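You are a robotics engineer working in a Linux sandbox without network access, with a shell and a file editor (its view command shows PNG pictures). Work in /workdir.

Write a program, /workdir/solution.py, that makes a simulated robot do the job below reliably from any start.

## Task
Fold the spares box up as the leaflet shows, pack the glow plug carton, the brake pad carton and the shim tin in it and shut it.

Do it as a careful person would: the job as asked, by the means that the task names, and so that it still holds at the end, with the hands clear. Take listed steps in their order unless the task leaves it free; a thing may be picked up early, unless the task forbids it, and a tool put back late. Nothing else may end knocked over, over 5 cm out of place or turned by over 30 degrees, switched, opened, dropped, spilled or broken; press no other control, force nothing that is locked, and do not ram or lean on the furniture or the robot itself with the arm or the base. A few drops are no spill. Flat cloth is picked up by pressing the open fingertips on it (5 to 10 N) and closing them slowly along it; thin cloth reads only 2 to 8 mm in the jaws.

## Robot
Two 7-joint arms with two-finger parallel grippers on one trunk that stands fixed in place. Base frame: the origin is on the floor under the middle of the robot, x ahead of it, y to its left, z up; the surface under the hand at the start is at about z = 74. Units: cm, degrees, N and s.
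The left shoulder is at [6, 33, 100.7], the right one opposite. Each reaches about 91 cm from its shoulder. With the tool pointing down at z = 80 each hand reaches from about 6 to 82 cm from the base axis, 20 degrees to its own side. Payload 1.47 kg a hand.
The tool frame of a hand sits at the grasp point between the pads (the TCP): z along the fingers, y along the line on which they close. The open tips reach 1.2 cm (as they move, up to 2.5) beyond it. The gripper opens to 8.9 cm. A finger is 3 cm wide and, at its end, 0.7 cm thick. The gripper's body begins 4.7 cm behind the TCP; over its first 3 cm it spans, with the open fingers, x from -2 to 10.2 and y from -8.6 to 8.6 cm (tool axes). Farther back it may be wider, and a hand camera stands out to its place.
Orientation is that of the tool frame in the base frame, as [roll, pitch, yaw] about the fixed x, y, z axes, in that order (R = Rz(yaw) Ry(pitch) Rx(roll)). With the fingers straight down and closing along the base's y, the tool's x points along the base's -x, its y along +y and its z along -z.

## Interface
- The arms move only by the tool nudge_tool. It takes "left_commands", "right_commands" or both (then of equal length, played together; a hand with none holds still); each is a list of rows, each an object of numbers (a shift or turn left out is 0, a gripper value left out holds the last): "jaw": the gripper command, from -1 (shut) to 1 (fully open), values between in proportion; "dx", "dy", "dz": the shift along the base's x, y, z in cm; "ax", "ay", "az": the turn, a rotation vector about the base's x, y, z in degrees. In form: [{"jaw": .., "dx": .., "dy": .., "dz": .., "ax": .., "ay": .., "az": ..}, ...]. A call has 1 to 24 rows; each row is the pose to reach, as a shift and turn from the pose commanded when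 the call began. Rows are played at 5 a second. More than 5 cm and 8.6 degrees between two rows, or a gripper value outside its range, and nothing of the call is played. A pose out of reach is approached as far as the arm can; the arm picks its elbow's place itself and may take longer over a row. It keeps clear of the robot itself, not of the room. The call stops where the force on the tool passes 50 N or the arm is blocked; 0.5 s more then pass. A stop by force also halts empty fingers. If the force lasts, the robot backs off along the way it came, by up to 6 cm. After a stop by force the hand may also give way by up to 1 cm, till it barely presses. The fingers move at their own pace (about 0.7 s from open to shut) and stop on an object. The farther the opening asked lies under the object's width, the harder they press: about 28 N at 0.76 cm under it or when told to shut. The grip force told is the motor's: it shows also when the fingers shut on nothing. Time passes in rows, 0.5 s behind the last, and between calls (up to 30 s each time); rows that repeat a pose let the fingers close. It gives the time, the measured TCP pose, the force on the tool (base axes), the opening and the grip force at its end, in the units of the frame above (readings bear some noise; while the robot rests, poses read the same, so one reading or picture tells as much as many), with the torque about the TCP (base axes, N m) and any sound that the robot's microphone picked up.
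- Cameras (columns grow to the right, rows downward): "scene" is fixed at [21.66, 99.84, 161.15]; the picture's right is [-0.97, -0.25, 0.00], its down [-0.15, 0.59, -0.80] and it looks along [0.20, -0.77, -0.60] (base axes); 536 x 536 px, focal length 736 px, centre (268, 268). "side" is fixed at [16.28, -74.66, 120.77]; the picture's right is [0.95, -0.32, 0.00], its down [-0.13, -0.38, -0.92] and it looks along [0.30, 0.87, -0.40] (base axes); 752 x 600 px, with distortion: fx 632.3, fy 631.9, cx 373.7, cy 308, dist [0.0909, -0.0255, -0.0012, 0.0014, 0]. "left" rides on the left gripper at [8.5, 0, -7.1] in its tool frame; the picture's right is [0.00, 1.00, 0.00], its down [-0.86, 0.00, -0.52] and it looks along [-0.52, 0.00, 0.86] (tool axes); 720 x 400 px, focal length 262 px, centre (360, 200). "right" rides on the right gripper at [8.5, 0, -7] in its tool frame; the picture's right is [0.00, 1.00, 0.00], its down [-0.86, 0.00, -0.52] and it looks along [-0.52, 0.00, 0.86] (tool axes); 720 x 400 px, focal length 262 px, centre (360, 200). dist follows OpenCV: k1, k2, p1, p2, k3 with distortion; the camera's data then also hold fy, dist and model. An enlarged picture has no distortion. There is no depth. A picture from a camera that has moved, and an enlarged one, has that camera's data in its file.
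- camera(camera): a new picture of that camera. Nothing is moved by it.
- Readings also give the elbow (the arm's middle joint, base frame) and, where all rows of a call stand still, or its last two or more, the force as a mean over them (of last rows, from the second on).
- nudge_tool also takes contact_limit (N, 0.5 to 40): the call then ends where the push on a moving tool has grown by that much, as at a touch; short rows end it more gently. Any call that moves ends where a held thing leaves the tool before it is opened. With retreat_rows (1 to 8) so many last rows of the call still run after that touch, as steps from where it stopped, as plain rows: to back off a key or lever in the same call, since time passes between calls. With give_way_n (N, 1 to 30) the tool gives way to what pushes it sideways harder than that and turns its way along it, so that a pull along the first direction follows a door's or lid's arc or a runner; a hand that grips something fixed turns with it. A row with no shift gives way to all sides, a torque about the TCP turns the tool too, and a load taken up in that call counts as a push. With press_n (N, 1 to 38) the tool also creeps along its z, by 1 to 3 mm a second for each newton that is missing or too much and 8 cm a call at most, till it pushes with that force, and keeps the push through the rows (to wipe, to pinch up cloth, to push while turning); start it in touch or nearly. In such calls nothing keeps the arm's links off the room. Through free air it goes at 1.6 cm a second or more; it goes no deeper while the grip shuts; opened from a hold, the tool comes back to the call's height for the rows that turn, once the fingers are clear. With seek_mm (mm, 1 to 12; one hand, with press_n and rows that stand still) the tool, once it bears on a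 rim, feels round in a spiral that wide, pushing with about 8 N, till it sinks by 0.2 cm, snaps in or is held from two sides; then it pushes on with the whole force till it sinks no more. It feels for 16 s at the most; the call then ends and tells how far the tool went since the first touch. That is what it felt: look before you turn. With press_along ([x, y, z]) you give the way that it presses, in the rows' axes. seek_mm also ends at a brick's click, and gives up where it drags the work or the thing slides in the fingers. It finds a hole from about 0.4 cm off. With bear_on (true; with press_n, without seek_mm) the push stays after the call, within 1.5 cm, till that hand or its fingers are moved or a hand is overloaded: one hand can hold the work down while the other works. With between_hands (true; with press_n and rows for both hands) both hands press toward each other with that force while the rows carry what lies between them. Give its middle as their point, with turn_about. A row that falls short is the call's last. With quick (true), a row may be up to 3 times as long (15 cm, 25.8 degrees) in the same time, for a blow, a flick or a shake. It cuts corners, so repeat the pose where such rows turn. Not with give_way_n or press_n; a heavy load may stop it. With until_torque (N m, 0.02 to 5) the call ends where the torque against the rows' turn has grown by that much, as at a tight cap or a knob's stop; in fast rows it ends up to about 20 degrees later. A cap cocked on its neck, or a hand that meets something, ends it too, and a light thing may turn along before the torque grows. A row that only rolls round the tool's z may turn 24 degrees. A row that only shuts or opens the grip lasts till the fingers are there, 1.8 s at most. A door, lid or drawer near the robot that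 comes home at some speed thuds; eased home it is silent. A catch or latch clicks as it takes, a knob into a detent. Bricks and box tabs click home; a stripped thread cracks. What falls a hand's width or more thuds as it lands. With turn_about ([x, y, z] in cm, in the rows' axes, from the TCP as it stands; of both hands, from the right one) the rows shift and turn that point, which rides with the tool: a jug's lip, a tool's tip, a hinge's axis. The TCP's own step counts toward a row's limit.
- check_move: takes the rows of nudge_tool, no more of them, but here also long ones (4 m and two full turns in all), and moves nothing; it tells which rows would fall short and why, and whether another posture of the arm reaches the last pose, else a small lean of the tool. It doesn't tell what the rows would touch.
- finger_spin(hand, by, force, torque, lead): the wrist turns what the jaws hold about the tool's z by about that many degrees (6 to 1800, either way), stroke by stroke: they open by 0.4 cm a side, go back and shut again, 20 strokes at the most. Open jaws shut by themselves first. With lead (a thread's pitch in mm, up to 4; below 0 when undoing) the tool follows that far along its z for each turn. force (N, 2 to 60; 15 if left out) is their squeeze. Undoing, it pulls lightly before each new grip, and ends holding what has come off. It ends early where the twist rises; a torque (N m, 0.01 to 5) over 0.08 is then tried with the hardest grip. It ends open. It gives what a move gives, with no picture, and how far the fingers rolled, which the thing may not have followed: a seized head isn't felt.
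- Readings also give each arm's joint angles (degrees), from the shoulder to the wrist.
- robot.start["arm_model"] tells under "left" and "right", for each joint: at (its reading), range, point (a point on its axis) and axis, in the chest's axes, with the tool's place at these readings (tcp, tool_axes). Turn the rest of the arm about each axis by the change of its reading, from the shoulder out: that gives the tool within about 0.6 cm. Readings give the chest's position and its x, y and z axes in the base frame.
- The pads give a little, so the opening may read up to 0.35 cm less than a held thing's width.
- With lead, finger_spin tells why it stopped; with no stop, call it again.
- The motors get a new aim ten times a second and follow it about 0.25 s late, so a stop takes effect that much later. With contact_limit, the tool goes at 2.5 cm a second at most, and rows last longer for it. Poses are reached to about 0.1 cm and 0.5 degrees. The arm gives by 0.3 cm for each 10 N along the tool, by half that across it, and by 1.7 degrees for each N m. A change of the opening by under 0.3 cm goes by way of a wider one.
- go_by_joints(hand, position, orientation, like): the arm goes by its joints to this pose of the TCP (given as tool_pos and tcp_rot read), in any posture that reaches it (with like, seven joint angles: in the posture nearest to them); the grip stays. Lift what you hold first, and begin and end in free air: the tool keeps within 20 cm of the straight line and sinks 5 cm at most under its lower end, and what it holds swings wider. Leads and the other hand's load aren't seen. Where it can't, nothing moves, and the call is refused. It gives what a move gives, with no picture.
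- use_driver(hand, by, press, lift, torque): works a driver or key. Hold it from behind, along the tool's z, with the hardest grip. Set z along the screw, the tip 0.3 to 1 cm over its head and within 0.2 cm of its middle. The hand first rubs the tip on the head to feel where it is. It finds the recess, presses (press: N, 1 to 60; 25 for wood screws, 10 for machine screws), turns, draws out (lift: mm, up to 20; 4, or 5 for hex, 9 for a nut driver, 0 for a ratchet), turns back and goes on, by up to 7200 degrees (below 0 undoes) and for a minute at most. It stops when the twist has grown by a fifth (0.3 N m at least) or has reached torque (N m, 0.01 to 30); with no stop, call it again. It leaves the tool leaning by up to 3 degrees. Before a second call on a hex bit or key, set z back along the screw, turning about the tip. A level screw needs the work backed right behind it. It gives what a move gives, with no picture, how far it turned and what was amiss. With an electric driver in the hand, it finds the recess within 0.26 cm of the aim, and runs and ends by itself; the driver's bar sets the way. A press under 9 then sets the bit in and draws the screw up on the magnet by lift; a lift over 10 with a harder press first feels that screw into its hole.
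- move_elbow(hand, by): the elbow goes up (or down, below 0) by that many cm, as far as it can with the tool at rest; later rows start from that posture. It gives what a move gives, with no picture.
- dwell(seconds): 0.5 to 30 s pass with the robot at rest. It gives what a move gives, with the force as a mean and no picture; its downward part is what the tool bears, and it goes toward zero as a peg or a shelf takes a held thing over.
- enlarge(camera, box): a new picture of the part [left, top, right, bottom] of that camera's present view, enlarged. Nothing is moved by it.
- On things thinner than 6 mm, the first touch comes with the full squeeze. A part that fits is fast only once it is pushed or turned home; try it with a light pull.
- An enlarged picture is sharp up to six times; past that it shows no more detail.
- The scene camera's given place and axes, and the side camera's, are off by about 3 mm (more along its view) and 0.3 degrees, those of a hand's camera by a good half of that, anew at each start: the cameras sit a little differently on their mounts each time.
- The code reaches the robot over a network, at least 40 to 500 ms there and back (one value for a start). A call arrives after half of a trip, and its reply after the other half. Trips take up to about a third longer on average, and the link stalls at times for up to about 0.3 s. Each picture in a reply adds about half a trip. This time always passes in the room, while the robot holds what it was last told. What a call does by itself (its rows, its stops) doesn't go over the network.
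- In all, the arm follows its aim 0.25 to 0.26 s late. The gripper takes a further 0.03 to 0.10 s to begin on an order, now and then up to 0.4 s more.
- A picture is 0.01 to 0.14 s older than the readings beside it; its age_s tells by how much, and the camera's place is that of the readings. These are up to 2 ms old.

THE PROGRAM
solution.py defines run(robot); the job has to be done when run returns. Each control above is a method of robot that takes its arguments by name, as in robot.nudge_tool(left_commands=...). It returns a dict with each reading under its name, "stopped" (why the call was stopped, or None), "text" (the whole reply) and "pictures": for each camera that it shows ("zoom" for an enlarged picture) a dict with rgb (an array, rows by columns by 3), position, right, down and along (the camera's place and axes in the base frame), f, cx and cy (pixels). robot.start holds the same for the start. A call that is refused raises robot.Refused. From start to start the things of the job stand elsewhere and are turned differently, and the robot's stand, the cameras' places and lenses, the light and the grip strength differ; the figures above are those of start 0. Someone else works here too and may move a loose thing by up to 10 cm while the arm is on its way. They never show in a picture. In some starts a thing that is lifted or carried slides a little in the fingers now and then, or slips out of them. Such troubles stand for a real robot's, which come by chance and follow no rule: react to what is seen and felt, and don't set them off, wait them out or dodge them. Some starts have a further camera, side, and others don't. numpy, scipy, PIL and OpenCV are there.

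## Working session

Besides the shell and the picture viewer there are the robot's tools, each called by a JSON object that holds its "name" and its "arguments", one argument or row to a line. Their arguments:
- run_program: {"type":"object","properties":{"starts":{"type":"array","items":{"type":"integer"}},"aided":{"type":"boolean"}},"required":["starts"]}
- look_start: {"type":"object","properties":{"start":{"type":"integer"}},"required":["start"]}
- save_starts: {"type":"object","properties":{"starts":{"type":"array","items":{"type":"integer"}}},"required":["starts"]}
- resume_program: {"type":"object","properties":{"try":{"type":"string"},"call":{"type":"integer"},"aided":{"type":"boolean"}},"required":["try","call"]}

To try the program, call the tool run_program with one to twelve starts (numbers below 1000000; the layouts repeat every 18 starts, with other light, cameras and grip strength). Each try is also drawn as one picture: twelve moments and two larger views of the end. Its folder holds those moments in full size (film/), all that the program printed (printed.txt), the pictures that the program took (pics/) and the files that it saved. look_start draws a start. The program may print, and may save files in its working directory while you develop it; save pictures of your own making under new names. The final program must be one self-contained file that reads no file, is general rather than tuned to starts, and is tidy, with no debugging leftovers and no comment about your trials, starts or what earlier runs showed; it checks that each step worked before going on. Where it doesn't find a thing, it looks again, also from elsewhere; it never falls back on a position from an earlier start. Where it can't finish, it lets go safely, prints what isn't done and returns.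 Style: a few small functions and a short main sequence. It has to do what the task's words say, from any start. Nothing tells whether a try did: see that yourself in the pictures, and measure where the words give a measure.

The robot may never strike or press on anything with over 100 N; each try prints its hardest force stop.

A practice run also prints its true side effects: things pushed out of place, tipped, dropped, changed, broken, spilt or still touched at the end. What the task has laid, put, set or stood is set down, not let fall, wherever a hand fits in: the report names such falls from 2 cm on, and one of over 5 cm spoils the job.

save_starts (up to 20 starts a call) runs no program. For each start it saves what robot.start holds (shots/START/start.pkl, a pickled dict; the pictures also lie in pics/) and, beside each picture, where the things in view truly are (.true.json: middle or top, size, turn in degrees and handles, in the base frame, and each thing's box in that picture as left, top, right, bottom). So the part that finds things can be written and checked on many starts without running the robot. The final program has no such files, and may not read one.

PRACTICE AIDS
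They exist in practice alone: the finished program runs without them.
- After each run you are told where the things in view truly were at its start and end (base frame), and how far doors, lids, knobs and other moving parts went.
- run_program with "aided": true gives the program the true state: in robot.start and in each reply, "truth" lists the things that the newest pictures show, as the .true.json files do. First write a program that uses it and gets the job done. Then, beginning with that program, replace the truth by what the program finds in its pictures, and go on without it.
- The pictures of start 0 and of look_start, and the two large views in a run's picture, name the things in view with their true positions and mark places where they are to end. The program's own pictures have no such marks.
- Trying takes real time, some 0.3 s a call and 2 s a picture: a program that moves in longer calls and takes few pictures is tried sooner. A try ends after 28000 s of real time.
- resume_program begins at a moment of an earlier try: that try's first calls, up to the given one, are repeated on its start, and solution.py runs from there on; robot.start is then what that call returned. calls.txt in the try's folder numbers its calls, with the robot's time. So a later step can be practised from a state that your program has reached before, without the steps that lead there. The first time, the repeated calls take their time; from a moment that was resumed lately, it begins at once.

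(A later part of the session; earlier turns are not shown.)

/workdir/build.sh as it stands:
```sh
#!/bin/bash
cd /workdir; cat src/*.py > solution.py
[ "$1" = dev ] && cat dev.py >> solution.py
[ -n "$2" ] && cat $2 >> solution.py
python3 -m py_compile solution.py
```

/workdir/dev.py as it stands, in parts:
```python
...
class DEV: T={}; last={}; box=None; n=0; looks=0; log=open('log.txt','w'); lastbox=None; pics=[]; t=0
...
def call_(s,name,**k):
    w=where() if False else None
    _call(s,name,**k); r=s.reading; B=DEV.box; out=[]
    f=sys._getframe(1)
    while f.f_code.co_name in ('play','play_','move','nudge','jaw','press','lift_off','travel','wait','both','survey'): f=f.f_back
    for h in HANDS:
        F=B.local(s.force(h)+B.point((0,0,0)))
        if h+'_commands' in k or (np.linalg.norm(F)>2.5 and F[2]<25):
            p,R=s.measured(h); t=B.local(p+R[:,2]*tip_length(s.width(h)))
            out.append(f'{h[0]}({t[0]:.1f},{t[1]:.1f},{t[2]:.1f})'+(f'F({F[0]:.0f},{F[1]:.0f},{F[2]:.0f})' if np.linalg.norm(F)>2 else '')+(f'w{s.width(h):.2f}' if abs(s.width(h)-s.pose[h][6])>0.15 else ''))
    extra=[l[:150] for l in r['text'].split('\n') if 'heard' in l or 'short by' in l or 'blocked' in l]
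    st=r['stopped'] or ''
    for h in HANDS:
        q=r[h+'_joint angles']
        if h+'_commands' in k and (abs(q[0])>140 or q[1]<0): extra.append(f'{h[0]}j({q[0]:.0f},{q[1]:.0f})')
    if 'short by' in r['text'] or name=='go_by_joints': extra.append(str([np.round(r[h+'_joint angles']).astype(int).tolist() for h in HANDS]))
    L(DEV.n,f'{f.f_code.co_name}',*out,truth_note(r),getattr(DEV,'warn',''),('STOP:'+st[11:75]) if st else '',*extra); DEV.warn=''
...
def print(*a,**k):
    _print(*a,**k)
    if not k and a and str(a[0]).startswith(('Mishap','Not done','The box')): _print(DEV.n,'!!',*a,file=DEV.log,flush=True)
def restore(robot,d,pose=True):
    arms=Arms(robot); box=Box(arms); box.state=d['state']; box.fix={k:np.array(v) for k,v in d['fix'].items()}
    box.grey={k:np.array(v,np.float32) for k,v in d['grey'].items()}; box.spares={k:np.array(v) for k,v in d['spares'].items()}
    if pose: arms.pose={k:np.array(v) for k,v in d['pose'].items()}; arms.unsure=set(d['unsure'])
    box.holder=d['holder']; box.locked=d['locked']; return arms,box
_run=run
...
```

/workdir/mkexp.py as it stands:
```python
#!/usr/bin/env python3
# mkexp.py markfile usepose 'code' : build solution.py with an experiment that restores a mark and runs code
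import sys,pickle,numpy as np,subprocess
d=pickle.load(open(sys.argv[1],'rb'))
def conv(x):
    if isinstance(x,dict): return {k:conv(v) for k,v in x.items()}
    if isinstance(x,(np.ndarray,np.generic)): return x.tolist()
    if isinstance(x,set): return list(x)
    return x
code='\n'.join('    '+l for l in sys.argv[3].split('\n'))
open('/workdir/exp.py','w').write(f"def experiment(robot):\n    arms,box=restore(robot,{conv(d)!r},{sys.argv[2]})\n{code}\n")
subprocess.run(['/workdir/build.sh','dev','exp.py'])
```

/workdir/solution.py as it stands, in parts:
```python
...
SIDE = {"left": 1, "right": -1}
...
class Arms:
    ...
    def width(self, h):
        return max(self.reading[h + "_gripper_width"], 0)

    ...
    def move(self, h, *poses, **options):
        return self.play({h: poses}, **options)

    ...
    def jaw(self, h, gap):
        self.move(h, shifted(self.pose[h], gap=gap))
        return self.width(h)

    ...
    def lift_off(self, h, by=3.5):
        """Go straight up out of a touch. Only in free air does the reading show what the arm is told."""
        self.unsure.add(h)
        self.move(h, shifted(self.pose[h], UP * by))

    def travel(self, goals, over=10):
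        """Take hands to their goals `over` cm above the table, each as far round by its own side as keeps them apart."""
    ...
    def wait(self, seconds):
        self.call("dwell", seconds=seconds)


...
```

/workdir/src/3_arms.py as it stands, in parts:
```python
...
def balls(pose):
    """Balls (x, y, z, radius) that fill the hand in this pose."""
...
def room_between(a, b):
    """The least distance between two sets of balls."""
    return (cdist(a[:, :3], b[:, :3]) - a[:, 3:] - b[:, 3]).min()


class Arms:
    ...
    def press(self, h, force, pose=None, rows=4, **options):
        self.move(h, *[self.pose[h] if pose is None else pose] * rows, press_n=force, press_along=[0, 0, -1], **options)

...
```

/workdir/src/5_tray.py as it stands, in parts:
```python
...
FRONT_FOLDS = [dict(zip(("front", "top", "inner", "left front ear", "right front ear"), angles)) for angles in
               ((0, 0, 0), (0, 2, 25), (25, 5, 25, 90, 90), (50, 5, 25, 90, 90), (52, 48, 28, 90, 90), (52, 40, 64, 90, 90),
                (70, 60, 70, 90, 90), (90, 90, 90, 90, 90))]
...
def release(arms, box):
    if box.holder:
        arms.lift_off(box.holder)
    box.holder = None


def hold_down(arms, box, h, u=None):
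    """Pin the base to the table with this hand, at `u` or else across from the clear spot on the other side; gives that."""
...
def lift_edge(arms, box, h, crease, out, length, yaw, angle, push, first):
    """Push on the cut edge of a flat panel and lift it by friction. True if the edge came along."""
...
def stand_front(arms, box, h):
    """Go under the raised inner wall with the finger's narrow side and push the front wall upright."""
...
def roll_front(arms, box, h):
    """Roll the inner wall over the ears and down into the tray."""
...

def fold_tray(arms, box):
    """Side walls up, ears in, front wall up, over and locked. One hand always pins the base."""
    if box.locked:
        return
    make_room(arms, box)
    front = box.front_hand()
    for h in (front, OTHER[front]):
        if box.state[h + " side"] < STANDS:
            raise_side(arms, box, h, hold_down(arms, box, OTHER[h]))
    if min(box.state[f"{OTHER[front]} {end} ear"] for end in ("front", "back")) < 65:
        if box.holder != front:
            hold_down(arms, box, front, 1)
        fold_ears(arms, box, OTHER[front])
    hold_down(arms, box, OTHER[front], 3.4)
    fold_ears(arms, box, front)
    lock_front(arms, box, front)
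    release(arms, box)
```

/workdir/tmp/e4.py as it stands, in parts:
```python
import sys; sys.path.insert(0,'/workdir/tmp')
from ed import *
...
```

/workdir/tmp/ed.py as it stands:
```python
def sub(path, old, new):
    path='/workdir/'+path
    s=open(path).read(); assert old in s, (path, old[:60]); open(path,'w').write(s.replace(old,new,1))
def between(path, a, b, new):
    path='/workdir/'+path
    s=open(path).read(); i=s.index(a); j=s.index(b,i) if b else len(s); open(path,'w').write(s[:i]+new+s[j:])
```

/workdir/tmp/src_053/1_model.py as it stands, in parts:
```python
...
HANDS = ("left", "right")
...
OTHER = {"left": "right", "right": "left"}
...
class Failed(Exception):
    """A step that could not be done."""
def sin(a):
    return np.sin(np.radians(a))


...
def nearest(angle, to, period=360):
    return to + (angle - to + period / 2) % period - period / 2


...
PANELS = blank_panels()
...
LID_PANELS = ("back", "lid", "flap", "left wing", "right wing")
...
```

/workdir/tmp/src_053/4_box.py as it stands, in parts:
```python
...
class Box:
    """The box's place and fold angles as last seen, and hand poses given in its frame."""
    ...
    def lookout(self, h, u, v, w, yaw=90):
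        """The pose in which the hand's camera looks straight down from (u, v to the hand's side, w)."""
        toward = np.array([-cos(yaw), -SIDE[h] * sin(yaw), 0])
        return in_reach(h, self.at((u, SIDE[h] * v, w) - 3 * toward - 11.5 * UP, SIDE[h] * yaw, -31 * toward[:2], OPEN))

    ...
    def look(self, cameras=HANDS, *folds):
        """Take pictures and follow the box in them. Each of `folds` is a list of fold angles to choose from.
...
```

{"name": "resume_program", "arguments": {
  "try": "053_start2",
  "call": 123,
  "aided": true
}}

```text
start 2: the program ran to its end; ended at 315 s after 5 calls; force stops 1, the hardest at 50 N; side effects: spares box is still touched; spares box front is still touched; spares box inner is still touched; picture: runs/054_start2/film.png
truly, at the start (base frame, cm): spares box middle [43.9, -8.0, 74.1], turned -110.0 degrees; glow plug carton middle [38.7, 12.2, 74.9], turned -17.0 degrees; spares box inside top [44.1, -8.0, 74.3], turned -110.0 degrees; brake pad carton middle [49.2, 12.3, 74.9], turned 144.0 degrees; shim tin middle [43.5, -26.2, 74.9], turned 8.0 degrees; spares box right side middle [40.6, -17.2, 74.1], turned to 0.0 degrees (shut 90.0, open 0.0); spares box right back ear middle [49.4, -20.3, 74.1], turned to 0.0 degrees (shut 90.0, open 0.0); spares box right front ear middle [31.7, -14.0, 74.1], turned to -0.0 degrees (shut 90.0, open 0.0); spares box back wall middle [52.7, -11.1, 74.1], turned to -0.0 degrees (shut 90.0, open 0.0); spares box front wall middle [35.1, -4.9, 74.1], turned to -0.0 degrees (shut 90.0, open 0.0); spares box right lid wing middle [58.3, -22.4, 74.1], turned to 0.0 degrees (shut 90.0, open 0.0); spares box wall top middle [32.8, -4.0, 74.1],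 turned to -0.0 degrees (shut 90.0, open 0.0); spares box lid middle [61.0, -14.0, 74.1], turned to 0.0 degrees (shut 90.0, open 0.0); spares box inner wall middle [30.5, -3.2, 74.1], turned to 0.0 degrees (shut 90.0, open 0.0); spares box left side middle [47.2, 1.3, 74.1], turned to 0.0 degrees (shut 90.0, open 0.0); spares box left back ear middle [55.9, -1.8, 74.1], turned to 0.0 degrees (shut 90.0, open 0.0)
truly, at the end (base frame, cm): spares box middle [44.5, -7.9, 74.2], turned -110.0 degrees; glow plug carton middle [38.7, 12.2, 74.9], turned -17.0 degrees; spares box inside top [44.6, -7.9, 74.3], turned -110.0 degrees; brake pad carton middle [49.2, 12.3, 74.9], turned 144.0 degrees; shim tin middle [43.5, -26.2, 74.9], turned 8.0 degrees; spares box inner wall middle [38.3, -5.7, 76.6], turned to 118.1 degrees (shut 90.0, open 0.0); spares box front wall middle [37.7, -5.5, 76.3], turned to 90.5 degrees (shut 90.0, open 0.0); spares box wall top middle [38.0, -5.6, 78.6], turned to 61.4 degrees (shut 90.0, open 0.0); spares box right back ear middle [49.0, -15.2, 76.4], turned to 91.4 degrees (shut 90.0, open 0.0); spares box right side middle [41.8, -15.2, 76.3], turned to 87.7 degrees (shut 90.0, open 0.0); spares box right front ear middle [36.3, -10.3, 76.4], turned to 89.9 degrees (shut 90.0, open 0.0); spares box left front ear middle [39.7, -0.8, 76.4], turned to 89.9 degrees (shut 90.0, open 0.0); spares box back wall middle [53.2, -11.1, 74.2], turned to 0.0 degrees (shut 90.0, open 0.0); spares box left back ear middle [52.6, -5.2, 76.4], turned to 91.8 degrees (shut 90.0, open 0.0); spares box left side middle [47.1, -0.6, 76.3], turned to 87.7 degrees (shut 90.0, open 0.0); spares box lid middle [61.5, -14.0, 74.2], turned to -0.0 degrees (shut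 90.0, open 0.0)
truly, parts that move: spares box right side turns from 90 (shut) to 0 (open) degrees: 0 at the start, 0 to 146.5 on the way, 87.7 at the end; spares box right back ear turns from 90 (shut) to 0 (open) degrees: 0 at the start, -27.9 to 162.2 on the way, 91.4 at the end; spares box right front ear turns from 90 (shut) to 0 (open) degrees: -0 at the start, -27.9 to 161.5 on the way, 89.9 at the end; spares box back wall turns from 90 (shut) to 0 (open) degrees: -0 at the start, -0 to 0.3 on the way, 0 at the end; spares box front wall turns from 90 (shut) to 0 (open) degrees: -0 at the start, -0.3 to 90.6 on the way, 90.5 at the end; spares box right lid wing turns from 90 (shut) to 0 (open) degrees: 0 at the start, 0 to 0 on the way, -0 at the end; spares box wall top turns from 90 (shut) to 0 (open) degrees: -0 at the start, -0 to 61.4 on the way, 61.4 at the end; spares box lid turns from 90 (shut) to 0 (open) degrees: 0 at the start, -0.2 to 0 on the way, -0 at the end
~~~~~~^^^^^^^^^^^^^^^^^^^^^^^^^^^^^^^^^^^^^^^^^^^^^^^^^^^^^^^^^^^^^^^^^^^^^^^^^^^^^^^^^^^^^^^^^^^^^^^^^^^^^^^^^^
              *[at(-6.8, 1.1, 0, 0)] * 3, step=0.4)
              ^^^^^^^^^^^^^^^^^^^^^^^^^^^^^^^^^^^^^
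  File "solution.py", line 432, in move
    return self.play({h: poses}, **options)
           ~~~~~~~~~^^^^^^^^^^^^^^^^^^^^^^^
  File "solution.py", line 1387, in play_
    return _play(s,ways,step,*a,**k)
  File "solution.py", line 422, in play
    raise Failed(stopped or "a place is out of reach")
<run_path>.Failed: stopped in row 10 (right hand): the force on the tool passed its limit at 50 N (the readings are from after the stop); the commanded pose is now the measured one

END real 25s LS=88 RS=86 LF=90 RF=89 LB=92 RB=91 FW=90 WT=61 IW=118
```

```bash
cd /workdir; cat > tmp/f.sh <<'E'
#!/bin/bash
sed -E 's/STOP:row ([0-9]+) \([a-z]+ hand\): the (force|held)[^:]*( heard.*)?$/S:\2\3/; s/ +/ /g; s/[lr]j\([-0-9,]*\)//g; s/_front//; s/ [LR][SF]=[0-9]+//g' | cut -c1-${1:-110}
E
chmod +x tmp/f.sh; cat runs/054*/log.txt | tmp/f.sh | head -40
```

```text
1 pinch l(-8.7,0.0,3.7)w5.97 
2 pinch l(-5.4,-0.1,3.1)F(-1,2,3)w3.46 FW=86 WT=53 IW=68 
3 pinch l(-5.4,-0.2,2.6)F(-1,0,4)w3.12 FW=90 WT=57 IW=75 
4 pinch l(-5.4,-0.3,2.1)F(-1,1,4) FW=88 IW=79 S:held
5 pinch l(-6.5,0.0,0.7)w0.93 r(3.6,-2.7,1.0)F(-0,-1,3) FW=90 WT=61 IW=118 S:force
~~~~~~^^^^^^^^^^^^^^^^^^^^^^^^^^^^^^^^^^^^^^^^^^^^^^^^^^^^^^^^^^^^^^^^^^^^^^^^^^^^^^^^^^^^^^^^^^^^^^^^^^^^^^^^
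 *[at(-6.8, 1.1, 0, 0)] * 3, step=0.4)
 ^^^^^^^^^^^^^^^^^^^^^^^^^^^^^^^^^^^^^
 File "solution.py", line 432, in move
 return self.play({h: poses}, **options)
 ~~~~~~~~~^^^^^^^^^^^^^^^^^^^^^^^
 File "solution.py", line 1387, in play_
 return _play(s,ways,step,*a,**k)
 File "solution.py", line 422, in play
 raise Failed(stopped or "a place is out of reach")
<run_path>.Failed: stopped in row 10 (right hand): the force on the tool passed its limit at 50 N (the reading

END real 25s LB=92 RB=91 FW=90 WT=61 IW=118
```

```bash
cd /workdir; python3 - <<'E'
import sys; sys.path.insert(0,'/workdir/tmp')
from ed import *
sub('dev.py',"    extra=[l[:150]","""        elif F[2]>=25 and (np.linalg.norm(F)>38 or getattr(DEV,'hold',0)): out.append(f'H({F[0]:.0f},{F[1]:.0f},{F[2]:.0f})')
    extra=[l[:150]""")
E
./mkexp.py runs/053_start2/mark101_lock_front.pkl False 'h="left"; DEV.hold=1; arms.wait(0.5)
def at(u, w, lean, gap): return box.at((u, 0, w), SIDE[h] * 90, (-lean, 0), gap, (-gap / 2, 0, 0))
arms.travel({h: at(-11.5, 2.6, 22, 6)}, over=10)
arms.move(h, at(-9.5, 2.9, 22, 6), at(-8.3, 3.5, 24, 6), at(-7.1, 3.9, 26, 6), at(-7.1, 3.9, 27, 4), at(-7.15, 3.4, 14, 3.6), at(-7.2, 2.5, 0, 3.3), step=0.4)
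for p in [at(-7.2,0.7,0,3.3),at(-7.2,0.7,0,2.9),at(-7.2,0.7,0,2.5),at(-7.2, 0.85, 0, 2.1), at(-7.2, 1, 0, 1.6),at(-7.2, 1.05, 0, 1.2),at(-6.8, 1.05, 0, 0)]: arms.move(h,p,step=0.4)
arms.jaw(h, 0.55); arms.press(h, 36, rows=8); arms.lift_off(h, 0.9); arms.jaw(h, arms.width(h) + 2.2); arms.lift_off(h, 8)'; cp solution.py tmp/last_exp.py
```

```text
(no output)
```

{"name": "resume_program", "arguments": {
  "try": "053_start2",
  "call": 123,
  "aided": true
}}

```text
start 2: the program ran to its end; ended at 332 s after 17 calls; force stops 0; side effects: spares box is still touched; picture: runs/055_start2/film.png
truly, at the start (base frame, cm): spares box middle [43.9, -8.0, 74.1], turned -110.0 degrees; glow plug carton middle [38.7, 12.2, 74.9], turned -17.0 degrees; spares box inside top [44.1, -8.0, 74.3], turned -110.0 degrees; brake pad carton middle [49.2, 12.3, 74.9], turned 144.0 degrees; shim tin middle [43.5, -26.2, 74.9], turned 8.0 degrees; spares box right side middle [40.6, -17.2, 74.1], turned to 0.0 degrees (shut 90.0, open 0.0); spares box right back ear middle [49.4, -20.3, 74.1], turned to 0.0 degrees (shut 90.0, open 0.0); spares box right front ear middle [31.7, -14.0, 74.1], turned to -0.0 degrees (shut 90.0, open 0.0); spares box back wall middle [52.7, -11.1, 74.1], turned to -0.0 degrees (shut 90.0, open 0.0); spares box front wall middle [35.1, -4.9, 74.1], turned to -0.0 degrees (shut 90.0, open 0.0); spares box right lid wing middle [58.3, -22.4, 74.1], turned to 0.0 degrees (shut 90.0, open 0.0); spares box wall top middle [32.8, -4.0, 74.1], turned to -0.0 degrees (shut 90.0, open 0.0); spares box lid middle [61.0, -14.0, 74.1], turned to 0.0 degrees (shut 90.0, open 0.0); spares box inner wall middle [30.5, -3.2, 74.1],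 turned to 0.0 degrees (shut 90.0, open 0.0); spares box left side middle [47.2, 1.3, 74.1], turned to 0.0 degrees (shut 90.0, open 0.0); spares box left back ear middle [55.9, -1.8, 74.1], turned to 0.0 degrees (shut 90.0, open 0.0)
truly, at the end (base frame, cm): spares box middle [44.3, -7.9, 74.1], turned -110.0 degrees; glow plug carton middle [38.7, 12.2, 74.9], turned -17.0 degrees; spares box inside top [44.5, -7.9, 74.3], turned -110.0 degrees; brake pad carton middle [49.2, 12.3, 74.9], turned 144.0 degrees; shim tin middle [43.5, -26.2, 74.9], turned 8.0 degrees; spares box right back ear middle [48.9, -15.2, 76.4], turned to 91.4 degrees (shut 90.0, open 0.0); spares box inner wall middle [36.9, -5.2, 79.1], turned to 70.2 degrees (shut 90.0, open 0.0); spares box right side middle [41.7, -15.2, 76.3], turned to 87.7 degrees (shut 90.0, open 0.0); spares box wall top middle [35.1, -4.5, 77.9], turned to 34.0 degrees (shut 90.0, open 0.0); spares box back wall middle [53.1, -11.1, 74.2], turned to 0.4 degrees (shut 90.0, open 0.0); spares box front wall middle [36.4, -5.0, 75.9], turned to 52.3 degrees (shut 90.0, open 0.0); spares box left front ear middle [39.6, -0.7, 76.5], turned to 88.4 degrees (shut 90.0, open 0.0); spares box right front ear middle [36.2, -10.2, 76.4], turned to 88.6 degrees (shut 90.0, open 0.0); spares box left back ear middle [52.5, -5.2, 76.4], turned to 91.8 degrees (shut 90.0, open 0.0); spares box left side middle [47.0, -0.6, 76.3], turned to 85.9 degrees (shut 90.0, open 0.0); spares box lid middle [61.4, -14.1, 74.2], turned to -0.3 degrees (shut 90.0, open 0.0)
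truly, parts that move: spares box right side turns from 90 (shut) to 0 (open) degrees: 0 at the start, 0 to 87.7 on the way, 87.7 at the end; spares box right back ear turns from 90 (shut) to 0 (open) degrees: 0 at the start, 0 to 91.4 on the way, 91.4 at the end; spares box right front ear turns from 90 (shut) to 0 (open) degrees: -0 at the start, -0 to 91.2 on the way, 88.6 at the end; spares box back wall turns from 90 (shut) to 0 (open) degrees: -0 at the start, -0 to 0.4 on the way, 0.4 at the end; spares box front wall turns from 90 (shut) to 0 (open) degrees: -0 at the start, -0 to 90.6 on the way, 52.3 at the end; spares box right lid wing turns from 90 (shut) to 0 (open) degrees: 0 at the start, 0 to 0 on the way, 0 at the end; spares box wall top turns from 90 (shut) to 0 (open) degrees: -0 at the start, -0 to 61.4 on the way, 34 at the end; spares box lid turns from 90 (shut) to 0 (open) degrees: 0 at the start, -0.3 to 0 on the way, -0.3 at the end
END real 55s LS=87 RS=86 LF=89 RF=89 LB=92 RB=91 FW=52 WT=34 IW=70
```

```bash
cd /workdir; cat runs/055*/log.txt | tmp/f.sh | head -24
```

```text
1 experiment H(2,-1,32) 
2 experiment l(-8.7,0.0,3.7)w5.99 H(1,-2,32) 
3 experiment l(-5.4,-0.1,3.2)w3.50 H(2,-1,31) FW=86 WT=54 IW=66 
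4 experiment l(-5.4,-0.1,2.6)F(0,-1,4)w3.23 H(1,-1,32) FW=90 WT=59 IW=72 
5 experiment l(-5.5,-0.0,0.7)F(2,-1,2) H(2,-1,32) FW=87 WT=61 IW=84 
6 experiment l(-5.7,-0.0,0.5)w2.85 H(2,-2,32) WT=58 IW=94 
7 experiment l(-5.8,-0.0,0.5)F(2,-1,0)w2.57 H(0,-1,32) WT=56 IW=100 
8 experiment l(-6.0,-0.0,0.7)w1.95 H(1,-1,32) FW=89 IW=109 
9 experiment l(-6.3,-0.0,0.8)F(1,-1,-2)w1.52 H(1,-1,31) IW=114 
10 experiment l(-6.5,-0.0,1.1)F(2,0,-1)w1.07 H(0,-1,32) IW=120 S:held
11 experiment l(-6.5,-0.0,1.1)F(2,-2,-1) H(1,-0,32) 
12 experiment l(-6.5,-0.0,1.1)F(7,0,-0)w0.94 H(1,-1,32) WT=58 
13 experiment l(-6.6,-0.0,1.1)w0.94 H(1,-0,32) 
14 experiment l(-6.5,-0.3,0.1)F(-8,7,27)w0.98 H(2,-1,31) WT=60 
15 experiment l(-6.5,-0.3,0.2)F(-3,2,18)w0.98 H(2,-1,30) 
16 experiment l(-6.4,-0.3,0.2)w3.17 H(1,-1,32) WT=51 IW=108 
17 experiment l(-6.8,0.1,7.4) H(0,-0,32) FW=52 WT=34 IW=70 
END real 55s LB=92 RB=91 FW=52 WT=34 IW=70
```

```bash
cd /workdir; python3 - <<'E'
import sys; sys.path.insert(0,'/workdir/tmp')
from ed import *
between('src/5_tray.py','def roll_front','def press_front','''def roll_front(arms, box, h):
    """Roll the inner wall over the ears. Pressed near its root, it bends the outer crease fully, which later urges the tabs down."""
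    def at(u, w):
        return box.at((u, 0, w), SIDE[h] * 90, (-15, 0), off=(0.65, 0, 0))

    arms.travel({h: at(-14, 5)}, over=0 if box.state["front"] < 25 else 12)
    arms.move(h, at(-10.5, 5.2), at(-7.5, 6.1), at(-6, 6.4), at(-5, 6), at(-4.4, 5.2), at(-4.1, 3.7), step=0.4)
    arms.wait(5)
    arms.move(h, at(-4.4, 5.5), at(-5.5, 7.2), at(-8, 8.5))


def pinch_front(arms, box, h):
    """Gather the front and inner walls between the jaws and close them, so that the tabs drop into their slots.

    The inner pad goes past the inner wall's cut edge and pushes low down, where the tabs cannot wedge on the base.
    """
    def at(u, w, lean, gap):
        return box.at((u, 0, w), SIDE[h] * 90, (-lean, 0), gap, (-gap / 2, 0, 0))

    arms.travel({h: at(-11.5, 2.6, 22, 6)}, over=10)
    arms.move(h, at(-9.5, 2.9, 22, 6), at(-8.3, 3.5, 24, 6), at(-7.1, 3.9, 26, 6), at(-7.1, 3.9, 27, 4), at(-7.15, 3.4, 14, 3.6),
              at(-7.2, 2.5, 0, 3.4), step=0.4)
    arms.move(h, *[at(-7.2, 0.75, 0, gap) for gap in (3.4, 3.4, 3, 2.6, 2.2, 1.8, 1.4)], *[at(-7, 0.75, 0, 0.5)] * 4, step=0.4)
    arms.jaw(h, arms.width(h) + 2.2)
    arms.lift_off(h, 8)


''')
E
./mkexp.py runs/053_start3/$(ls runs/053_start3 | grep lock_front | head -1) False 'h="left"; box.state.update(inner=29); box.look(HANDS,every({"inner":(29,)})); roll_front(arms,box,h); pinch_front(arms,box,h); arms.travel({h: box.lookout(h, -8, 6.5, 27)}, over=12); box.look(HANDS, FRONT_FOLDS); lock_front(arms,box,h)'; sed -i 's/box.state.update(inner=29); box.look(HANDS,every({"inner":(29,)})); /box.state.update(x=45.3,y=-7.2,turn=7.3); /' solution.py
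```

```text
(no output)
```

{"name": "resume_program", "arguments": {
  "try": "053_start3",
  "call": 118,
  "aided": true
}}

```text
start 3: the program ran to its end; ended at 284 s after 3 calls; force stops 0; side effects: spares box is still touched; picture: runs/056_start3/film.png
truly, at the start (base frame, cm): spares box middle [45.0, -7.3, 74.1], turned -82.0 degrees; glow plug carton middle [36.4, 11.9, 74.9], turned 73.0 degrees; spares box inside top [45.2, -7.2, 74.3], turned -82.0 degrees; brake pad carton middle [54.0, 11.3, 74.9], turned -55.0 degrees; shim tin middle [41.3, -29.1, 74.9], turned 78.0 degrees; spares box left side middle [43.7, 2.5, 74.1], turned to 0.0 degrees (shut 90.0, open 0.0); spares box left back ear middle [52.9, 3.7, 74.1], turned to 0.0 degrees (shut 90.0, open 0.0); spares box left front ear middle [34.2, 1.2, 74.1], turned to -0.0 degrees (shut 90.0, open 0.0); spares box right front ear middle [36.8, -18.2, 74.1], turned to -0.0 degrees (shut 90.0, open 0.0); spares box left lid wing middle [62.0, 3.9, 74.1], turned to 0.0 degrees (shut 90.0, open 0.0); spares box right side middle [46.3, -17.0, 74.1], turned to 0.0 degrees (shut 90.0, open 0.0); spares box back wall middle [54.2, -6.0, 74.1], turned to -0.0 degrees (shut 90.0, open 0.0); spares box front wall middle [35.7, -8.5, 74.1], turned to -0.0 degrees (shut 90.0, open 0.0); spares box wall top middle [33.3, -8.8, 74.1], turned to -0.0 degrees (shut 90.0, open 0.0); spares box right back ear middle [55.5, -15.7, 74.1], turned to 0.0 degrees (shut 90.0, open 0.0); spares box lid middle [63.0, -4.8, 74.1], turned to 0.0 degrees (shut 90.0, open 0.0)
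truly, at the end (base frame, cm): spares box middle [45.4, -7.2, 74.1], turned -83.0 degrees; glow plug carton middle [36.4, 11.9, 74.9], turned 73.0 degrees; spares box inside top [45.5, -7.2, 74.3], turned -83.0 degrees; brake pad carton middle [54.0, 11.3, 74.9], turned -55.0 degrees; shim tin middle [41.3, -29.1, 74.9], turned 78.0 degrees; spares box right back ear middle [52.7, -11.7, 76.4], turned to 90.8 degrees (shut 90.0, open 0.0); spares box inner wall middle [34.9, -8.4, 80.2], turned to 29.8 degrees (shut 90.0, open 0.0); spares box right side middle [46.3, -14.9, 76.3], turned to 85.8 degrees (shut 90.0, open 0.0); spares box wall top middle [35.4, -8.3, 77.8], turned to 2.5 degrees (shut 90.0, open 0.0); spares box back wall middle [54.6, -6.1, 74.1], turned to 0.3 degrees (shut 90.0, open 0.0); spares box front wall middle [36.9, -8.2, 75.8], turned to 50.9 degrees (shut 90.0, open 0.0); spares box left back ear middle [51.5, -1.1, 76.4], turned to 90.4 degrees (shut 90.0, open 0.0); spares box right front ear middle [39.3, -13.0, 76.5], turned to 91.9 degrees (shut 90.0, open 0.0); spares box left front ear middle [38.0, -2.9, 76.5], turned to 90.1 degrees (shut 90.0, open 0.0); spares box left side middle [44.5, 0.5, 76.3], turned to 86.7 degrees (shut 90.0, open 0.0); spares box lid middle [63.4, -5.1, 74.2], turned to -0.2 degrees (shut 90.0, open 0.0)
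truly, parts that move: spares box left side turns from 90 (shut) to 0 (open) degrees: 0 at the start, 0 to 146 on the way, 86.7 at the end; spares box left back ear turns from 90 (shut) to 0 (open) degrees: 0 at the start, -27.8 to 162 on the way, 90.4 at the end; spares box left front ear turns from 90 (shut) to 0 (open) degrees: -0 at the start, -27.9 to 161.1 on the way, 90.1 at the end; spares box right front ear turns from 90 (shut) to 0 (open) degrees: -0 at the start, -26.6 to 163.9 on the way, 91.9 at the end; spares box left lid wing turns from 90 (shut) to 0 (open) degrees: 0 at the start, 0 to 0 on the way, -0 at the end; spares box right side turns from 90 (shut) to 0 (open) degrees: 0 at the start, 0 to 145.5 on the way, 85.8 at the end; spares box back wall turns from 90 (shut) to 0 (open) degrees: -0 at the start, -0 to 0.3 on the way, 0.3 at the end; spares box front wall turns from 90 (shut) to 0 (open) degrees: -0 at the start, -0.3 to 90.6 on the way, 50.9 at the end
ox,h)
                                                        ~~~~~~~~~~^^^^^^^^^^^^
  File "solution.py", line 806, in roll_front
    arms.move(h, at(-10.5, 5.2), at(-7.5, 6.1), at(-6, 6.4), at(-5, 6), at(-4.4, 5.2), at(-4.1, 3.7), step=0.4)
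    ~~~~~~~~~^^^^^^^^^^^^^^^^^^^^^^^^^^^^^^^^^^^^^^^^^^^^^^^^^^^^^^^^^^^^^^^^^^^^^^^^^^^^^^^^^^^^^^^^^^^^^^^^^^
  File "solution.py", line 432, in move
    return self.play({h: poses}, **options)
           ~~~~~~~~~^^^^^^^^^^^^^^^^^^^^^^^
  File "solution.py", line 1379, in play_
    return _play(s,ways,step,*a,**k)
  File "solution.py", line 422, in play
    raise Failed(stopped or "a place is out of reach")
<run_path>.Failed: a place is out of reach

END real 13s LS=87 RS=86 LF=90 RF=92 LB=90 RB=91 FW=51 WT=2 IW=30
```

```bash
cd /workdir; cat runs/056*/log.txt | tmp/f.sh | head -40
```

```text
1 roll l(-14.6,0.1,4.6) left hand out of reach, approached as far as the arm can: row 19 (row 19: the arm woul
2 roll l(-14.6,0.1,4.6) left hand out of reach, approached as far as the arm can: row 1 (row 1: the arm would 
3 roll l(-14.6,0.1,4.6) left hand out of reach, approached as far as the arm can: row 1 (row 1: the arm would 
ox,h)
 ~~~~~~~~~~^^^^^^^^^^^^
 File "solution.py", line 806, in roll
 arms.move(h, at(-10.5, 5.2), at(-7.5, 6.1), at(-6, 6.4), at(-5, 6), at(-4.4, 5.2), at(-4.1, 3.7), step=0.4)
 ~~~~~~~~~^^^^^^^^^^^^^^^^^^^^^^^^^^^^^^^^^^^^^^^^^^^^^^^^^^^^^^^^^^^^^^^^^^^^^^^^^^^^^^^^^^^^^^^^^^^^^^^^^^
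 File "solution.py", line 432, in move
 return self.play({h: poses}, **options)
 ~~~~~~~~~^^^^^^^^^^^^^^^^^^^^^^^
 File "solution.py", line 1379, in play_
 return _play(s,ways,step,*a,**k)
 File "solution.py", line 422, in play
 raise Failed(stopped or "a place is out of reach")
<run_path>.Failed: a place is out of reach

END real 13s LB=90 RB=91 FW=51 WT=2 IW=30
```

```bash
cd /workdir; head -1 runs/056*/log.txt | cut -c1-330; sed -i 's/box.state.update(x=45.3,y=-7.2,turn=7.3); /box.state.update(x=45.3,y=-7.2,turn=7.3); L(arms.pose); arms.pose[h][3]=nearest(arms.pose[h][3],180); /' solution.py
```

```text
1 roll_front l(-14.6,0.1,4.6)    left hand out of reach, approached as far as the arm can: row 19 (row 19: the arm would meet the robot's body; short by 0.0 cm and 6.0 degrees) [[137, 50, -75, 126, 50, 46, 175], [-17, 27, 36, 129, 39, 28, -118]]
```

{"name": "resume_program", "arguments": {
  "try": "053_start3",
  "call": 118,
  "aided": true
}}

```text
start 3: the program ran to its end; ended at 686 s after 154 calls; force stops 0; side effects: spares box is still touched; picture: runs/057_start3/film.png
truly, at the start (base frame, cm): spares box middle [45.0, -7.3, 74.1], turned -82.0 degrees; glow plug carton middle [36.4, 11.9, 74.9], turned 73.0 degrees; spares box inside top [45.2, -7.2, 74.3], turned -82.0 degrees; brake pad carton middle [54.0, 11.3, 74.9], turned -55.0 degrees; shim tin middle [41.3, -29.1, 74.9], turned 78.0 degrees; spares box left side middle [43.7, 2.5, 74.1], turned to 0.0 degrees (shut 90.0, open 0.0); spares box left back ear middle [52.9, 3.7, 74.1], turned to 0.0 degrees (shut 90.0, open 0.0); spares box left front ear middle [34.2, 1.2, 74.1], turned to -0.0 degrees (shut 90.0, open 0.0); spares box right front ear middle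 [36.8, -18.2, 74.1], turned to -0.0 degrees (shut 90.0, open 0.0); spares box left lid wing middle [62.0, 3.9, 74.1], turned to 0.0 degrees (shut 90.0, open 0.0); spares box right side middle [46.3, -17.0, 74.1], turned to 0.0 degrees (shut 90.0, open 0.0); spares box back wall middle [54.2, -6.0, 74.1], turned to -0.0 degrees (shut 90.0, open 0.0); spares box front wall middle [35.7, -8.5, 74.1], turned to -0.0 degrees (shut 90.0, open 0.0); spares box wall top middle [33.3, -8.8, 74.1], turned to -0.0 degrees (shut 90.0, open 0.0); spares box right back ear middle [55.5, -15.7, 74.1], turned to 0.0 degrees (shut 90.0, open 0.0); spares box lid middle [63.0, -4.8, 74.1], turned to 0.0 degrees (shut 90.0, open 0.0)
truly, at the end (base frame, cm): spares box middle [45.2, -7.4, 74.1], turned -82.0 degrees; glow plug carton middle [36.4, 11.9, 74.9], turned 73.0 degrees; spares box inside top [45.4, -7.3, 74.3], turned -82.0 degrees; brake pad carton middle [54.0, 11.3, 74.9], turned -55.0 degrees; shim tin middle [41.3, -29.1, 74.9], turned 78.0 degrees; spares box right back ear middle [52.7, -11.7, 76.4], turned to 90.4 degrees (shut 90.0, open 0.0); spares box right side middle [46.3, -15.1, 76.3], turned to 87.2 degrees (shut 90.0, open 0.0); spares box back wall middle [54.5, -6.1, 74.2], turned to 0.9 degrees (shut 90.0, open 0.0); spares box left back ear middle [51.3, -1.2, 76.4], turned to 90.0 degrees (shut 90.0, open 0.0); spares box right front ear middle [39.0, -13.3, 76.4], turned to 87.9 degrees (shut 90.0, open 0.0); spares box left side middle [44.2, 0.3, 76.3], turned to 87.5 degrees (shut 90.0, open 0.0); spares box inner wall middle [37.1, -8.5, 79.4], turned to 73.5 degrees (shut 90.0, open 0.0); spares box front wall middle [36.8, -8.5, 75.9], turned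 to 52.7 degrees (shut 90.0, open 0.0); spares box left front ear middle [37.7, -3.3, 76.4], turned to 87.9 degrees (shut 90.0, open 0.0); spares box wall top middle [35.4, -8.7, 77.9], turned to 18.6 degrees (shut 90.0, open 0.0); spares box lid middle [63.2, -5.0, 74.2], turned to -0.6 degrees (shut 90.0, open 0.0)
truly, parts that move: spares box left side turns from 90 (shut) to 0 (open) degrees: 0 at the start, 0 to 92.1 on the way, 87.5 at the end; spares box left back ear turns from 90 (shut) to 0 (open) degrees: 0 at the start, 0 to 90.4 on the way, 90 at the end; spares box left front ear turns from 90 (shut) to 0 (open) degrees: -0 at the start, -0 to 104.5 on the way, 87.9 at the end; spares box right front ear turns from 90 (shut) to 0 (open) degrees: -0 at the start, -0 to 104.2 on the way, 87.9 at the end; spares box left lid wing turns from 90 (shut) to 0 (open) degrees: 0 at the start, 0 to 0 on the way, 0 at the end; spares box right side turns from 90 (shut) to 0 (open) degrees: 0 at the start, 0 to 92.1 on the way, 87.2 at the end; spares box back wall turns from 90 (shut) to 0 (open) degrees: -0 at the start, -0 to 0.9 on the way, 0.9 at the end; spares box front wall turns from 90 (shut) to 0 (open) degrees: -0 at the start, -0 to 91.3 on the way, 52.7 at the end
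lock_front(arms,box,h)
                                                                                                                                                                                                                                                           ~~~~~~~~~~^^^^^^^^^^^^
  File "solution.py", line 1439, in f
    L(f'== {name} {[x for x in a if isinstance(x,(str,int,float))]} call {DEV.n} t={DEV.t}'); return g(*a,**k)
                                                                                                     ~^^^^^^^^
  File "solution.py", line 854, in lock_front
    raise Failed("the front wall is not locked")
<run_path>.Failed: the front wall is not locked

END real 638s LS=88 RS=87 LF=88 RF=88 LB=90 RB=91 FW=53 WT=18 IW=74
```

```bash
cd /workdir; cat runs/057*/log.txt | tmp/f.sh 150 | head -30
```

```text
{'left': array([ 30.54, -9.02, 81.16, -173.01, 1.73, -14.9 , 0. ]), 'right': array([ 49.32, -10.83, 77.07, -82.15, 32.97, 3.21, 0.01])}
1 roll l(-14.8,0.1,4.6) 
2 roll l(-6.7,0.0,6.1) FW=91 WT=4 IW=32 
3 roll l(-4.8,-0.2,4.5)F(-4,2,19) WT=49 IW=58 
4 roll l(-4.8,-0.2,4.4)F(-3,2,17) WT=56 IW=55 
5 roll l(-8.7,0.3,8.1) FW=53 WT=29 IW=30 
6 pinch l(-8.9,0.1,3.5)w6.01 
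7 pinch l(-5.6,0.1,3.7)F(-6,9,14)w4.46 FW=80 WT=23 IW=74 
8 pinch l(-5.6,0.1,3.0)F(-6,7,13)w4.28 FW=83 WT=19 IW=88 
9 pinch l(-6.8,0.1,0.4)F(2,-3,-0)w0.93 FW=91 WT=58 IW=121 
10 pinch l(-6.7,0.1,0.5)w3.16 FW=89 WT=49 IW=112 
11 pinch l(-6.8,0.2,8.5) FW=53 WT=31 IW=66 
12 experiment l(-8.1,9.3,15.5)w8.85 
14 LOOK1 err(0.08,-0.09,0.1) FW=51/53 WT=38/31 IW=62/66 agree [0.99, 0.94] 0.3s
== lock ['left'] call 14 t=313.7
15 roll l(-14.7,-0.2,4.9)w0.00 
16 roll l(-6.7,-0.1,6.2) 
17 roll l(-4.7,-0.2,4.2)F(-3,6,14) FW=64 WT=34 IW=89 
18 roll l(-4.5,-0.2,4.1)F(1,5,12) FW=67 
19 roll l(-8.5,0.0,8.3) FW=53 WT=31 IW=66 
20 pinch l(-8.6,-0.0,3.9)w6.02 
21 pinch l(-5.5,-0.2,3.3)w3.80 FW=89 WT=36 IW=79 
22 pinch l(-5.5,-0.2,2.5)w3.74 WT=39 IW=89 
23 pinch l(-6.9,-0.2,0.6)F(-1,-2,-1)w0.91 WT=58 IW=121 
24 pinch l(-6.8,-0.1,0.9)w3.19 WT=47 IW=112 
25 pinch l(-6.6,0.1,8.7) FW=53 WT=31 IW=69 
26 lock l(-8.3,9.3,15.3)w8.85 
28 LOOK2 err(0.09,-0.02,0.1) FW=50/53 WT=45/31 IW=58/69 agree [1.0, 0.97] 0.3s
29 roll l(-14.9,-0.2,4.9)w0.00 
30 roll l(-6.8,-0.1,6.3) 
```

```bash
cd /workdir; cat > tmp/t1.py <<'E'
import glob
exec(''.join(open(f).read() for f in sorted(glob.glob('src/*.py'))))
b=Box(None); b.state.update(x=45,y=0)
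for vp,lp in ((0,0),(3,0),(4.5,0),(3,12),(3,20),(4,20)):
    P=b.at((-6.8,vp,0.75+1.55*sin(lp)),90,(0,lp),1.1)
    out=[]
    for yaw in (90,135,180):
      for lu,lv in ((0,33),(0,45),(15,30),(25,20),(30,30)):
        r=min(room_between(balls(P),balls(b.at((-6.75,-5.2,w),-yaw,(lu,-lv)))) for w in (4.6,6,8))
        out.append(f'{r:4.1f}')
      out.append('|')
    print(vp,lp,*out)
E
python3 tmp/t1.py
```

```text
0 0 -2.8 -1.5 -2.6 -2.7 -3.7 | -2.0 -1.9 -2.2 -1.7 -1.3 | -2.1 -2.6 -1.9 -1.2 -1.5 |
3 0 -1.9 -1.6 -2.1 -1.9 -1.8 | -2.1 -1.9 -2.7 -2.8 -2.3 | -3.1 -2.2 -2.0 -2.1 -1.9 |
4.5 0 -1.0 -0.6 -1.3 -1.5 -1.1 | -1.3 -0.8 -1.5 -2.5 -1.2 | -2.1 -0.8 -1.6 -1.3 -0.9 |
3 12  0.6  1.2  0.5  0.1  0.8 |  0.3  1.0 -0.7 -1.9 -0.5 | -1.4  0.1 -1.1 -0.8  0.2 |
3 20  0.1  2.0  0.5  1.2  2.3 |  1.8  3.0  1.0 -0.2  1.2 |  0.3  1.9  0.4  0.0  1.2 |
4 20  0.7  2.8  0.9  1.1  2.6 |  2.7  3.6  2.0  0.8  2.2 |  1.3  2.9  1.3  0.7  2.0 |
```

```bash
cd /workdir; python3 - <<'E'
import sys; sys.path.insert(0,'/workdir/tmp')
from ed import *
between('src/5_tray.py','def roll_front','def fold_tray','''def roll_front(arms, box, h):
    """Roll the inner wall over the ears and down into the tray."""
    def at(u, w):
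        return box.at((u, 0, w), SIDE[h] * 90, (-15, 0), off=(0.65, 0, 0))

    arms.travel({h: at(-14, 5)}, over=0 if box.state["front"] < 25 else 12)
    arms.move(h, at(-10.5, 5.2), at(-7.5, 6.1), at(-6, 6.4), at(-4.6, 6.1), at(-3.3, 5), at(-3.1, 3.8), at(-3.3, 2.7), step=0.4)
    arms.wait(5)
    arms.move(h, at(-3.5, 5), at(-5, 7), at(-8, 8.5))


def pinch_front(arms, box, h):
    """Gather the front and inner walls between the jaws and close them. True if they have come together.

    The inner pad goes past the inner wall's cut edge and pushes low down, where the tabs cannot wedge on the base.
    """
    def at(u, w, lean, gap):
        return box.at((u, SIDE[h] * 4, w), SIDE[h] * 90, (-lean, 0), gap, (-gap / 2, 0, 0))

    arms.travel({h: at(-11.5, 2.6, 22, 6)}, over=10)
    arms.move(h, at(-9.5, 2.9, 22, 6), at(-8.3, 3.5, 24, 6), at(-7.1, 3.9, 26, 6), at(-7.1, 3.9, 27, 4), at(-7.15, 3.4, 14, 3.6),
              at(-7.2, 2.5, 0, 3.4), step=0.4)
    arms.move(h, *[at(-7.2, 0.75, 0, gap) for gap in (3.4, 3.4, 3, 2.6, 2.2, 1.8, 1.4)], *[at(-7, 0.75, 0, 0.5)] * 4, step=0.4)
    return 0.8 < arms.width(h) < 1.2


def press_front(arms, box, h):
    """While the jaws hold the two walls lightly, press on their top with the other hand, which drives the tabs into their slots."""
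    s, presser = SIDE[h], OTHER[h]

    def on_top(w):
        return box.at((-6.75, -s * 4.6, w), -s * 90, (0, -s * 42))

    arms.move(h, box.at((-6.8, s * 4, 1.3), s * 90, (0, s * 20), 1.05), step=0.5)
    release(arms, box)
    arms.travel({presser: on_top(8)}, over=9)
    arms.move(presser, on_top(5), contact_limit=4, step=0.3)
    arms.press(presser, 37, rows=16)
    arms.lift_off(presser)
    arms.travel({presser: box.lookout(presser, 4, 14, 32)}, over=12)


def lock_front(arms, box, h):
    """Do what the front wall still needs, till it is seen to stand and its tabs have been heard to click home."""
    for _ in range(9):
        if not box.holder:
            hold_down(arms, box, OTHER[h], 3.4)
        if box.state["front"] < 25 and box.state["inner"] < 10:
            lift_edge(arms, box, h, (-11.8, 0, 0), (-1, 0, 0), 4.47, SIDE[h] * 90, 70, 19, 10)
        else:
            if box.state["front"] < 25:
                stand_front(arms, box, h)
            roll_front(arms, box, h)
            if pinch_front(arms, box, h):
                press_front(arms, box, h)
            arms.jaw(h, arms.width(h) + 2.2)
            arms.lift_off(h, 8)
        arms.travel({h: box.lookout(h, -8, 6.5, 27)}, over=12)
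        box.look(HANDS, FRONT_FOLDS)
        if box.state["front"] > 82 and arms.clicks:
            box.state.update({name: 90 for name in PANELS if name not in LID_PANELS})
            box.locked = True
            return
    raise Failed("the front wall is not locked")


''')
sub('dev.py',"    box.holder=d['holder']","""    else:
        for h in HANDS: arms.pose[h][3]=nearest(arms.pose[h][3],135*SIDE[h]+box.state['turn'])
    box.holder=d['holder']""")
E
./mkexp.py runs/053_start3/$(ls runs/053_start3 | grep lock_front | head -1) False 'h="left"; box.state.update(x=45.3,y=-7.2,turn=7.3); roll_front(arms,box,h)
if pinch_front(arms,box,h): press_front(arms,box,h)
arms.jaw(h, arms.width(h) + 2.2); arms.lift_off(h, 8); arms.travel({h: box.lookout(h, -8, 6.5, 27)}, over=12); box.look(HANDS, FRONT_FOLDS)'
```

```text
(no output)
```

{"name": "resume_program", "arguments": {
  "try": "053_start3",
  "call": 118,
  "aided": true
}}

```text
start 3: the program ran to its end; ended at 332 s after 21 calls; force stops 0; side effects: none; picture: runs/058_start3/film.png
truly, at the start (base frame, cm): spares box middle [45.0, -7.3, 74.1], turned -82.0 degrees; glow plug carton middle [36.4, 11.9, 74.9], turned 73.0 degrees; spares box inside top [45.2, -7.2, 74.3], turned -82.0 degrees; brake pad carton middle [54.0, 11.3, 74.9], turned -55.0 degrees; shim tin middle [41.3, -29.1, 74.9], turned 78.0 degrees; spares box left side middle [43.7, 2.5, 74.1], turned to 0.0 degrees (shut 90.0, open 0.0); spares box left back ear middle [52.9, 3.7, 74.1], turned to 0.0 degrees (shut 90.0, open 0.0); spares box left front ear middle [34.2, 1.2, 74.1], turned to -0.0 degrees (shut 90.0, open 0.0); spares box right front ear middle [36.8, -18.2, 74.1], turned to -0.0 degrees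 (shut 90.0, open 0.0); spares box left lid wing middle [62.0, 3.9, 74.1], turned to 0.0 degrees (shut 90.0, open 0.0); spares box right side middle [46.3, -17.0, 74.1], turned to 0.0 degrees (shut 90.0, open 0.0); spares box back wall middle [54.2, -6.0, 74.1], turned to -0.0 degrees (shut 90.0, open 0.0); spares box front wall middle [35.7, -8.5, 74.1], turned to -0.0 degrees (shut 90.0, open 0.0); spares box wall top middle [33.3, -8.8, 74.1], turned to -0.0 degrees (shut 90.0, open 0.0); spares box right back ear middle [55.5, -15.7, 74.1], turned to 0.0 degrees (shut 90.0, open 0.0); spares box lid middle [63.0, -4.8, 74.1], turned to 0.0 degrees (shut 90.0, open 0.0)
truly, at the end (base frame, cm): spares box middle [45.1, -7.3, 74.1], turned -83.0 degrees; glow plug carton middle [36.4, 11.9, 74.9], turned 73.0 degrees; spares box inside top [45.3, -7.3, 74.3], turned -83.0 degrees; brake pad carton middle [54.0, 11.3, 74.9], turned -55.0 degrees; shim tin middle [41.3, -29.1, 74.9], turned 78.0 degrees; spares box left front ear middle [37.8, -3.2, 76.3], turned to 89.5 degrees (shut 90.0, open 0.0); spares box wall top middle [38.3, -8.1, 78.4], turned to 93.3 degrees (shut 90.0, open 0.0); spares box left side middle [44.3, 0.3, 76.3], turned to 89.7 degrees (shut 90.0, open 0.0); spares box front wall middle [38.0, -8.1, 76.3], turned to 89.3 degrees (shut 90.0, open 0.0); spares box inner wall middle [38.7, -8.0, 76.3], turned to 85.8 degrees (shut 90.0, open 0.0); spares box left back ear middle [51.3, -1.3, 76.3], turned to 90.3 degrees (shut 90.0, open 0.0); spares box right side middle [46.0, -14.9, 76.3], turned to 89.7 degrees (shut 90.0, open 0.0); spares box right back ear middle [52.5, -11.7, 76.3], turned to 90.7 degrees (shut 90.0, open 0.0); spares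 box back wall middle [54.4, -6.2, 74.1], turned to -0.0 degrees (shut 90.0, open 0.0); spares box right lid wing middle [64.4, -13.9, 74.2], turned to -0.0 degrees (shut 90.0, open 0.0); spares box lid middle [63.2, -5.2, 74.2], turned to 0.0 degrees (shut 90.0, open 0.0)
truly, parts that move: spares box left side turns from 90 (shut) to 0 (open) degrees: 0 at the start, 0 to 89.7 on the way, 89.7 at the end; spares box left back ear turns from 90 (shut) to 0 (open) degrees: 0 at the start, 0 to 90.4 on the way, 90.3 at the end; spares box left front ear turns from 90 (shut) to 0 (open) degrees: -0 at the start, -0 to 92.5 on the way, 89.5 at the end; spares box right front ear turns from 90 (shut) to 0 (open) degrees: -0 at the start, -0 to 93.7 on the way, 89.5 at the end; spares box left lid wing turns from 90 (shut) to 0 (open) degrees: 0 at the start, 0 to 0 on the way, 0 at the end; spares box right side turns from 90 (shut) to 0 (open) degrees: 0 at the start, 0 to 89.7 on the way, 89.7 at the end; spares box back wall turns from 90 (shut) to 0 (open) degrees: -0 at the start, -0.1 to 0.3 on the way, -0 at the end; spares box front wall turns from 90 (shut) to 0 (open) degrees: -0 at the start, -0 to 90.7 on the way, 89.3 at the end
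END real 96s LS=90 RS=90 LF=90 RF=90 LB=90 RB=91 FW=90 WT=94 IW=86
```

```bash
cd /workdir; cat runs/058*/log.txt | tmp/f.sh 130 | head -30
```

```text
1 roll l(-14.8,0.1,4.6) 
2 roll l(-6.7,0.0,6.0) FW=91 WT=4 IW=32 
3 roll l(-3.8,-0.1,2.8)F(2,-0,6) FW=87 WT=77 IW=63 
4 roll l(-3.8,-0.1,2.7)F(2,-0,5) WT=79 
5 roll l(-8.7,0.2,8.1) FW=52 WT=44 IW=35 
6 pinch l(-8.8,4.1,3.5)w5.99 FW=48 
7 pinch l(-5.5,4.0,3.0)F(-1,-0,2)w3.63 FW=88 WT=68 IW=50 
8 pinch l(-5.5,4.0,2.5)F(-1,1,2) FW=90 WT=75 IW=55 
9 pinch l(-6.7,4.1,0.5)F(2,-2,-0)w0.96 WT=71 IW=109 
10 press l(-6.8,4.1,1.1)F(1,-1,-2)w1.11 WT=73 IW=107 
11 release r(2.5,-3.1,2.8) IW=105 box(45.1, -7.3, 7.0, 0) 
12 press r(-6.6,-4.4,7.8) 
13 press r(-6.7,-4.3,5.6) WT=81 IW=98 S:force heard: click, click
14 press r(-6.3,-4.5,5.1)F(-5,1,33) WT=94 IW=86 
15 press r(-6.7,-4.4,7.4) 
16 press r(4.1,-16.9,20.3)w8.90 
17 experiment l(-6.9,4.1,1.1)w3.28 
18 experiment l(-6.7,4.3,9.2) 
19 experiment l(-8.2,9.5,15.5)w8.87 
21 LOOK1 err(0.04,-0.00,-0.2) FW=88/89 WT=95/93 IW=93/86 agree [0.98, 1.0] 0.3s
END real 96s LB=90 RB=91 FW=90 WT=94 IW=86
```

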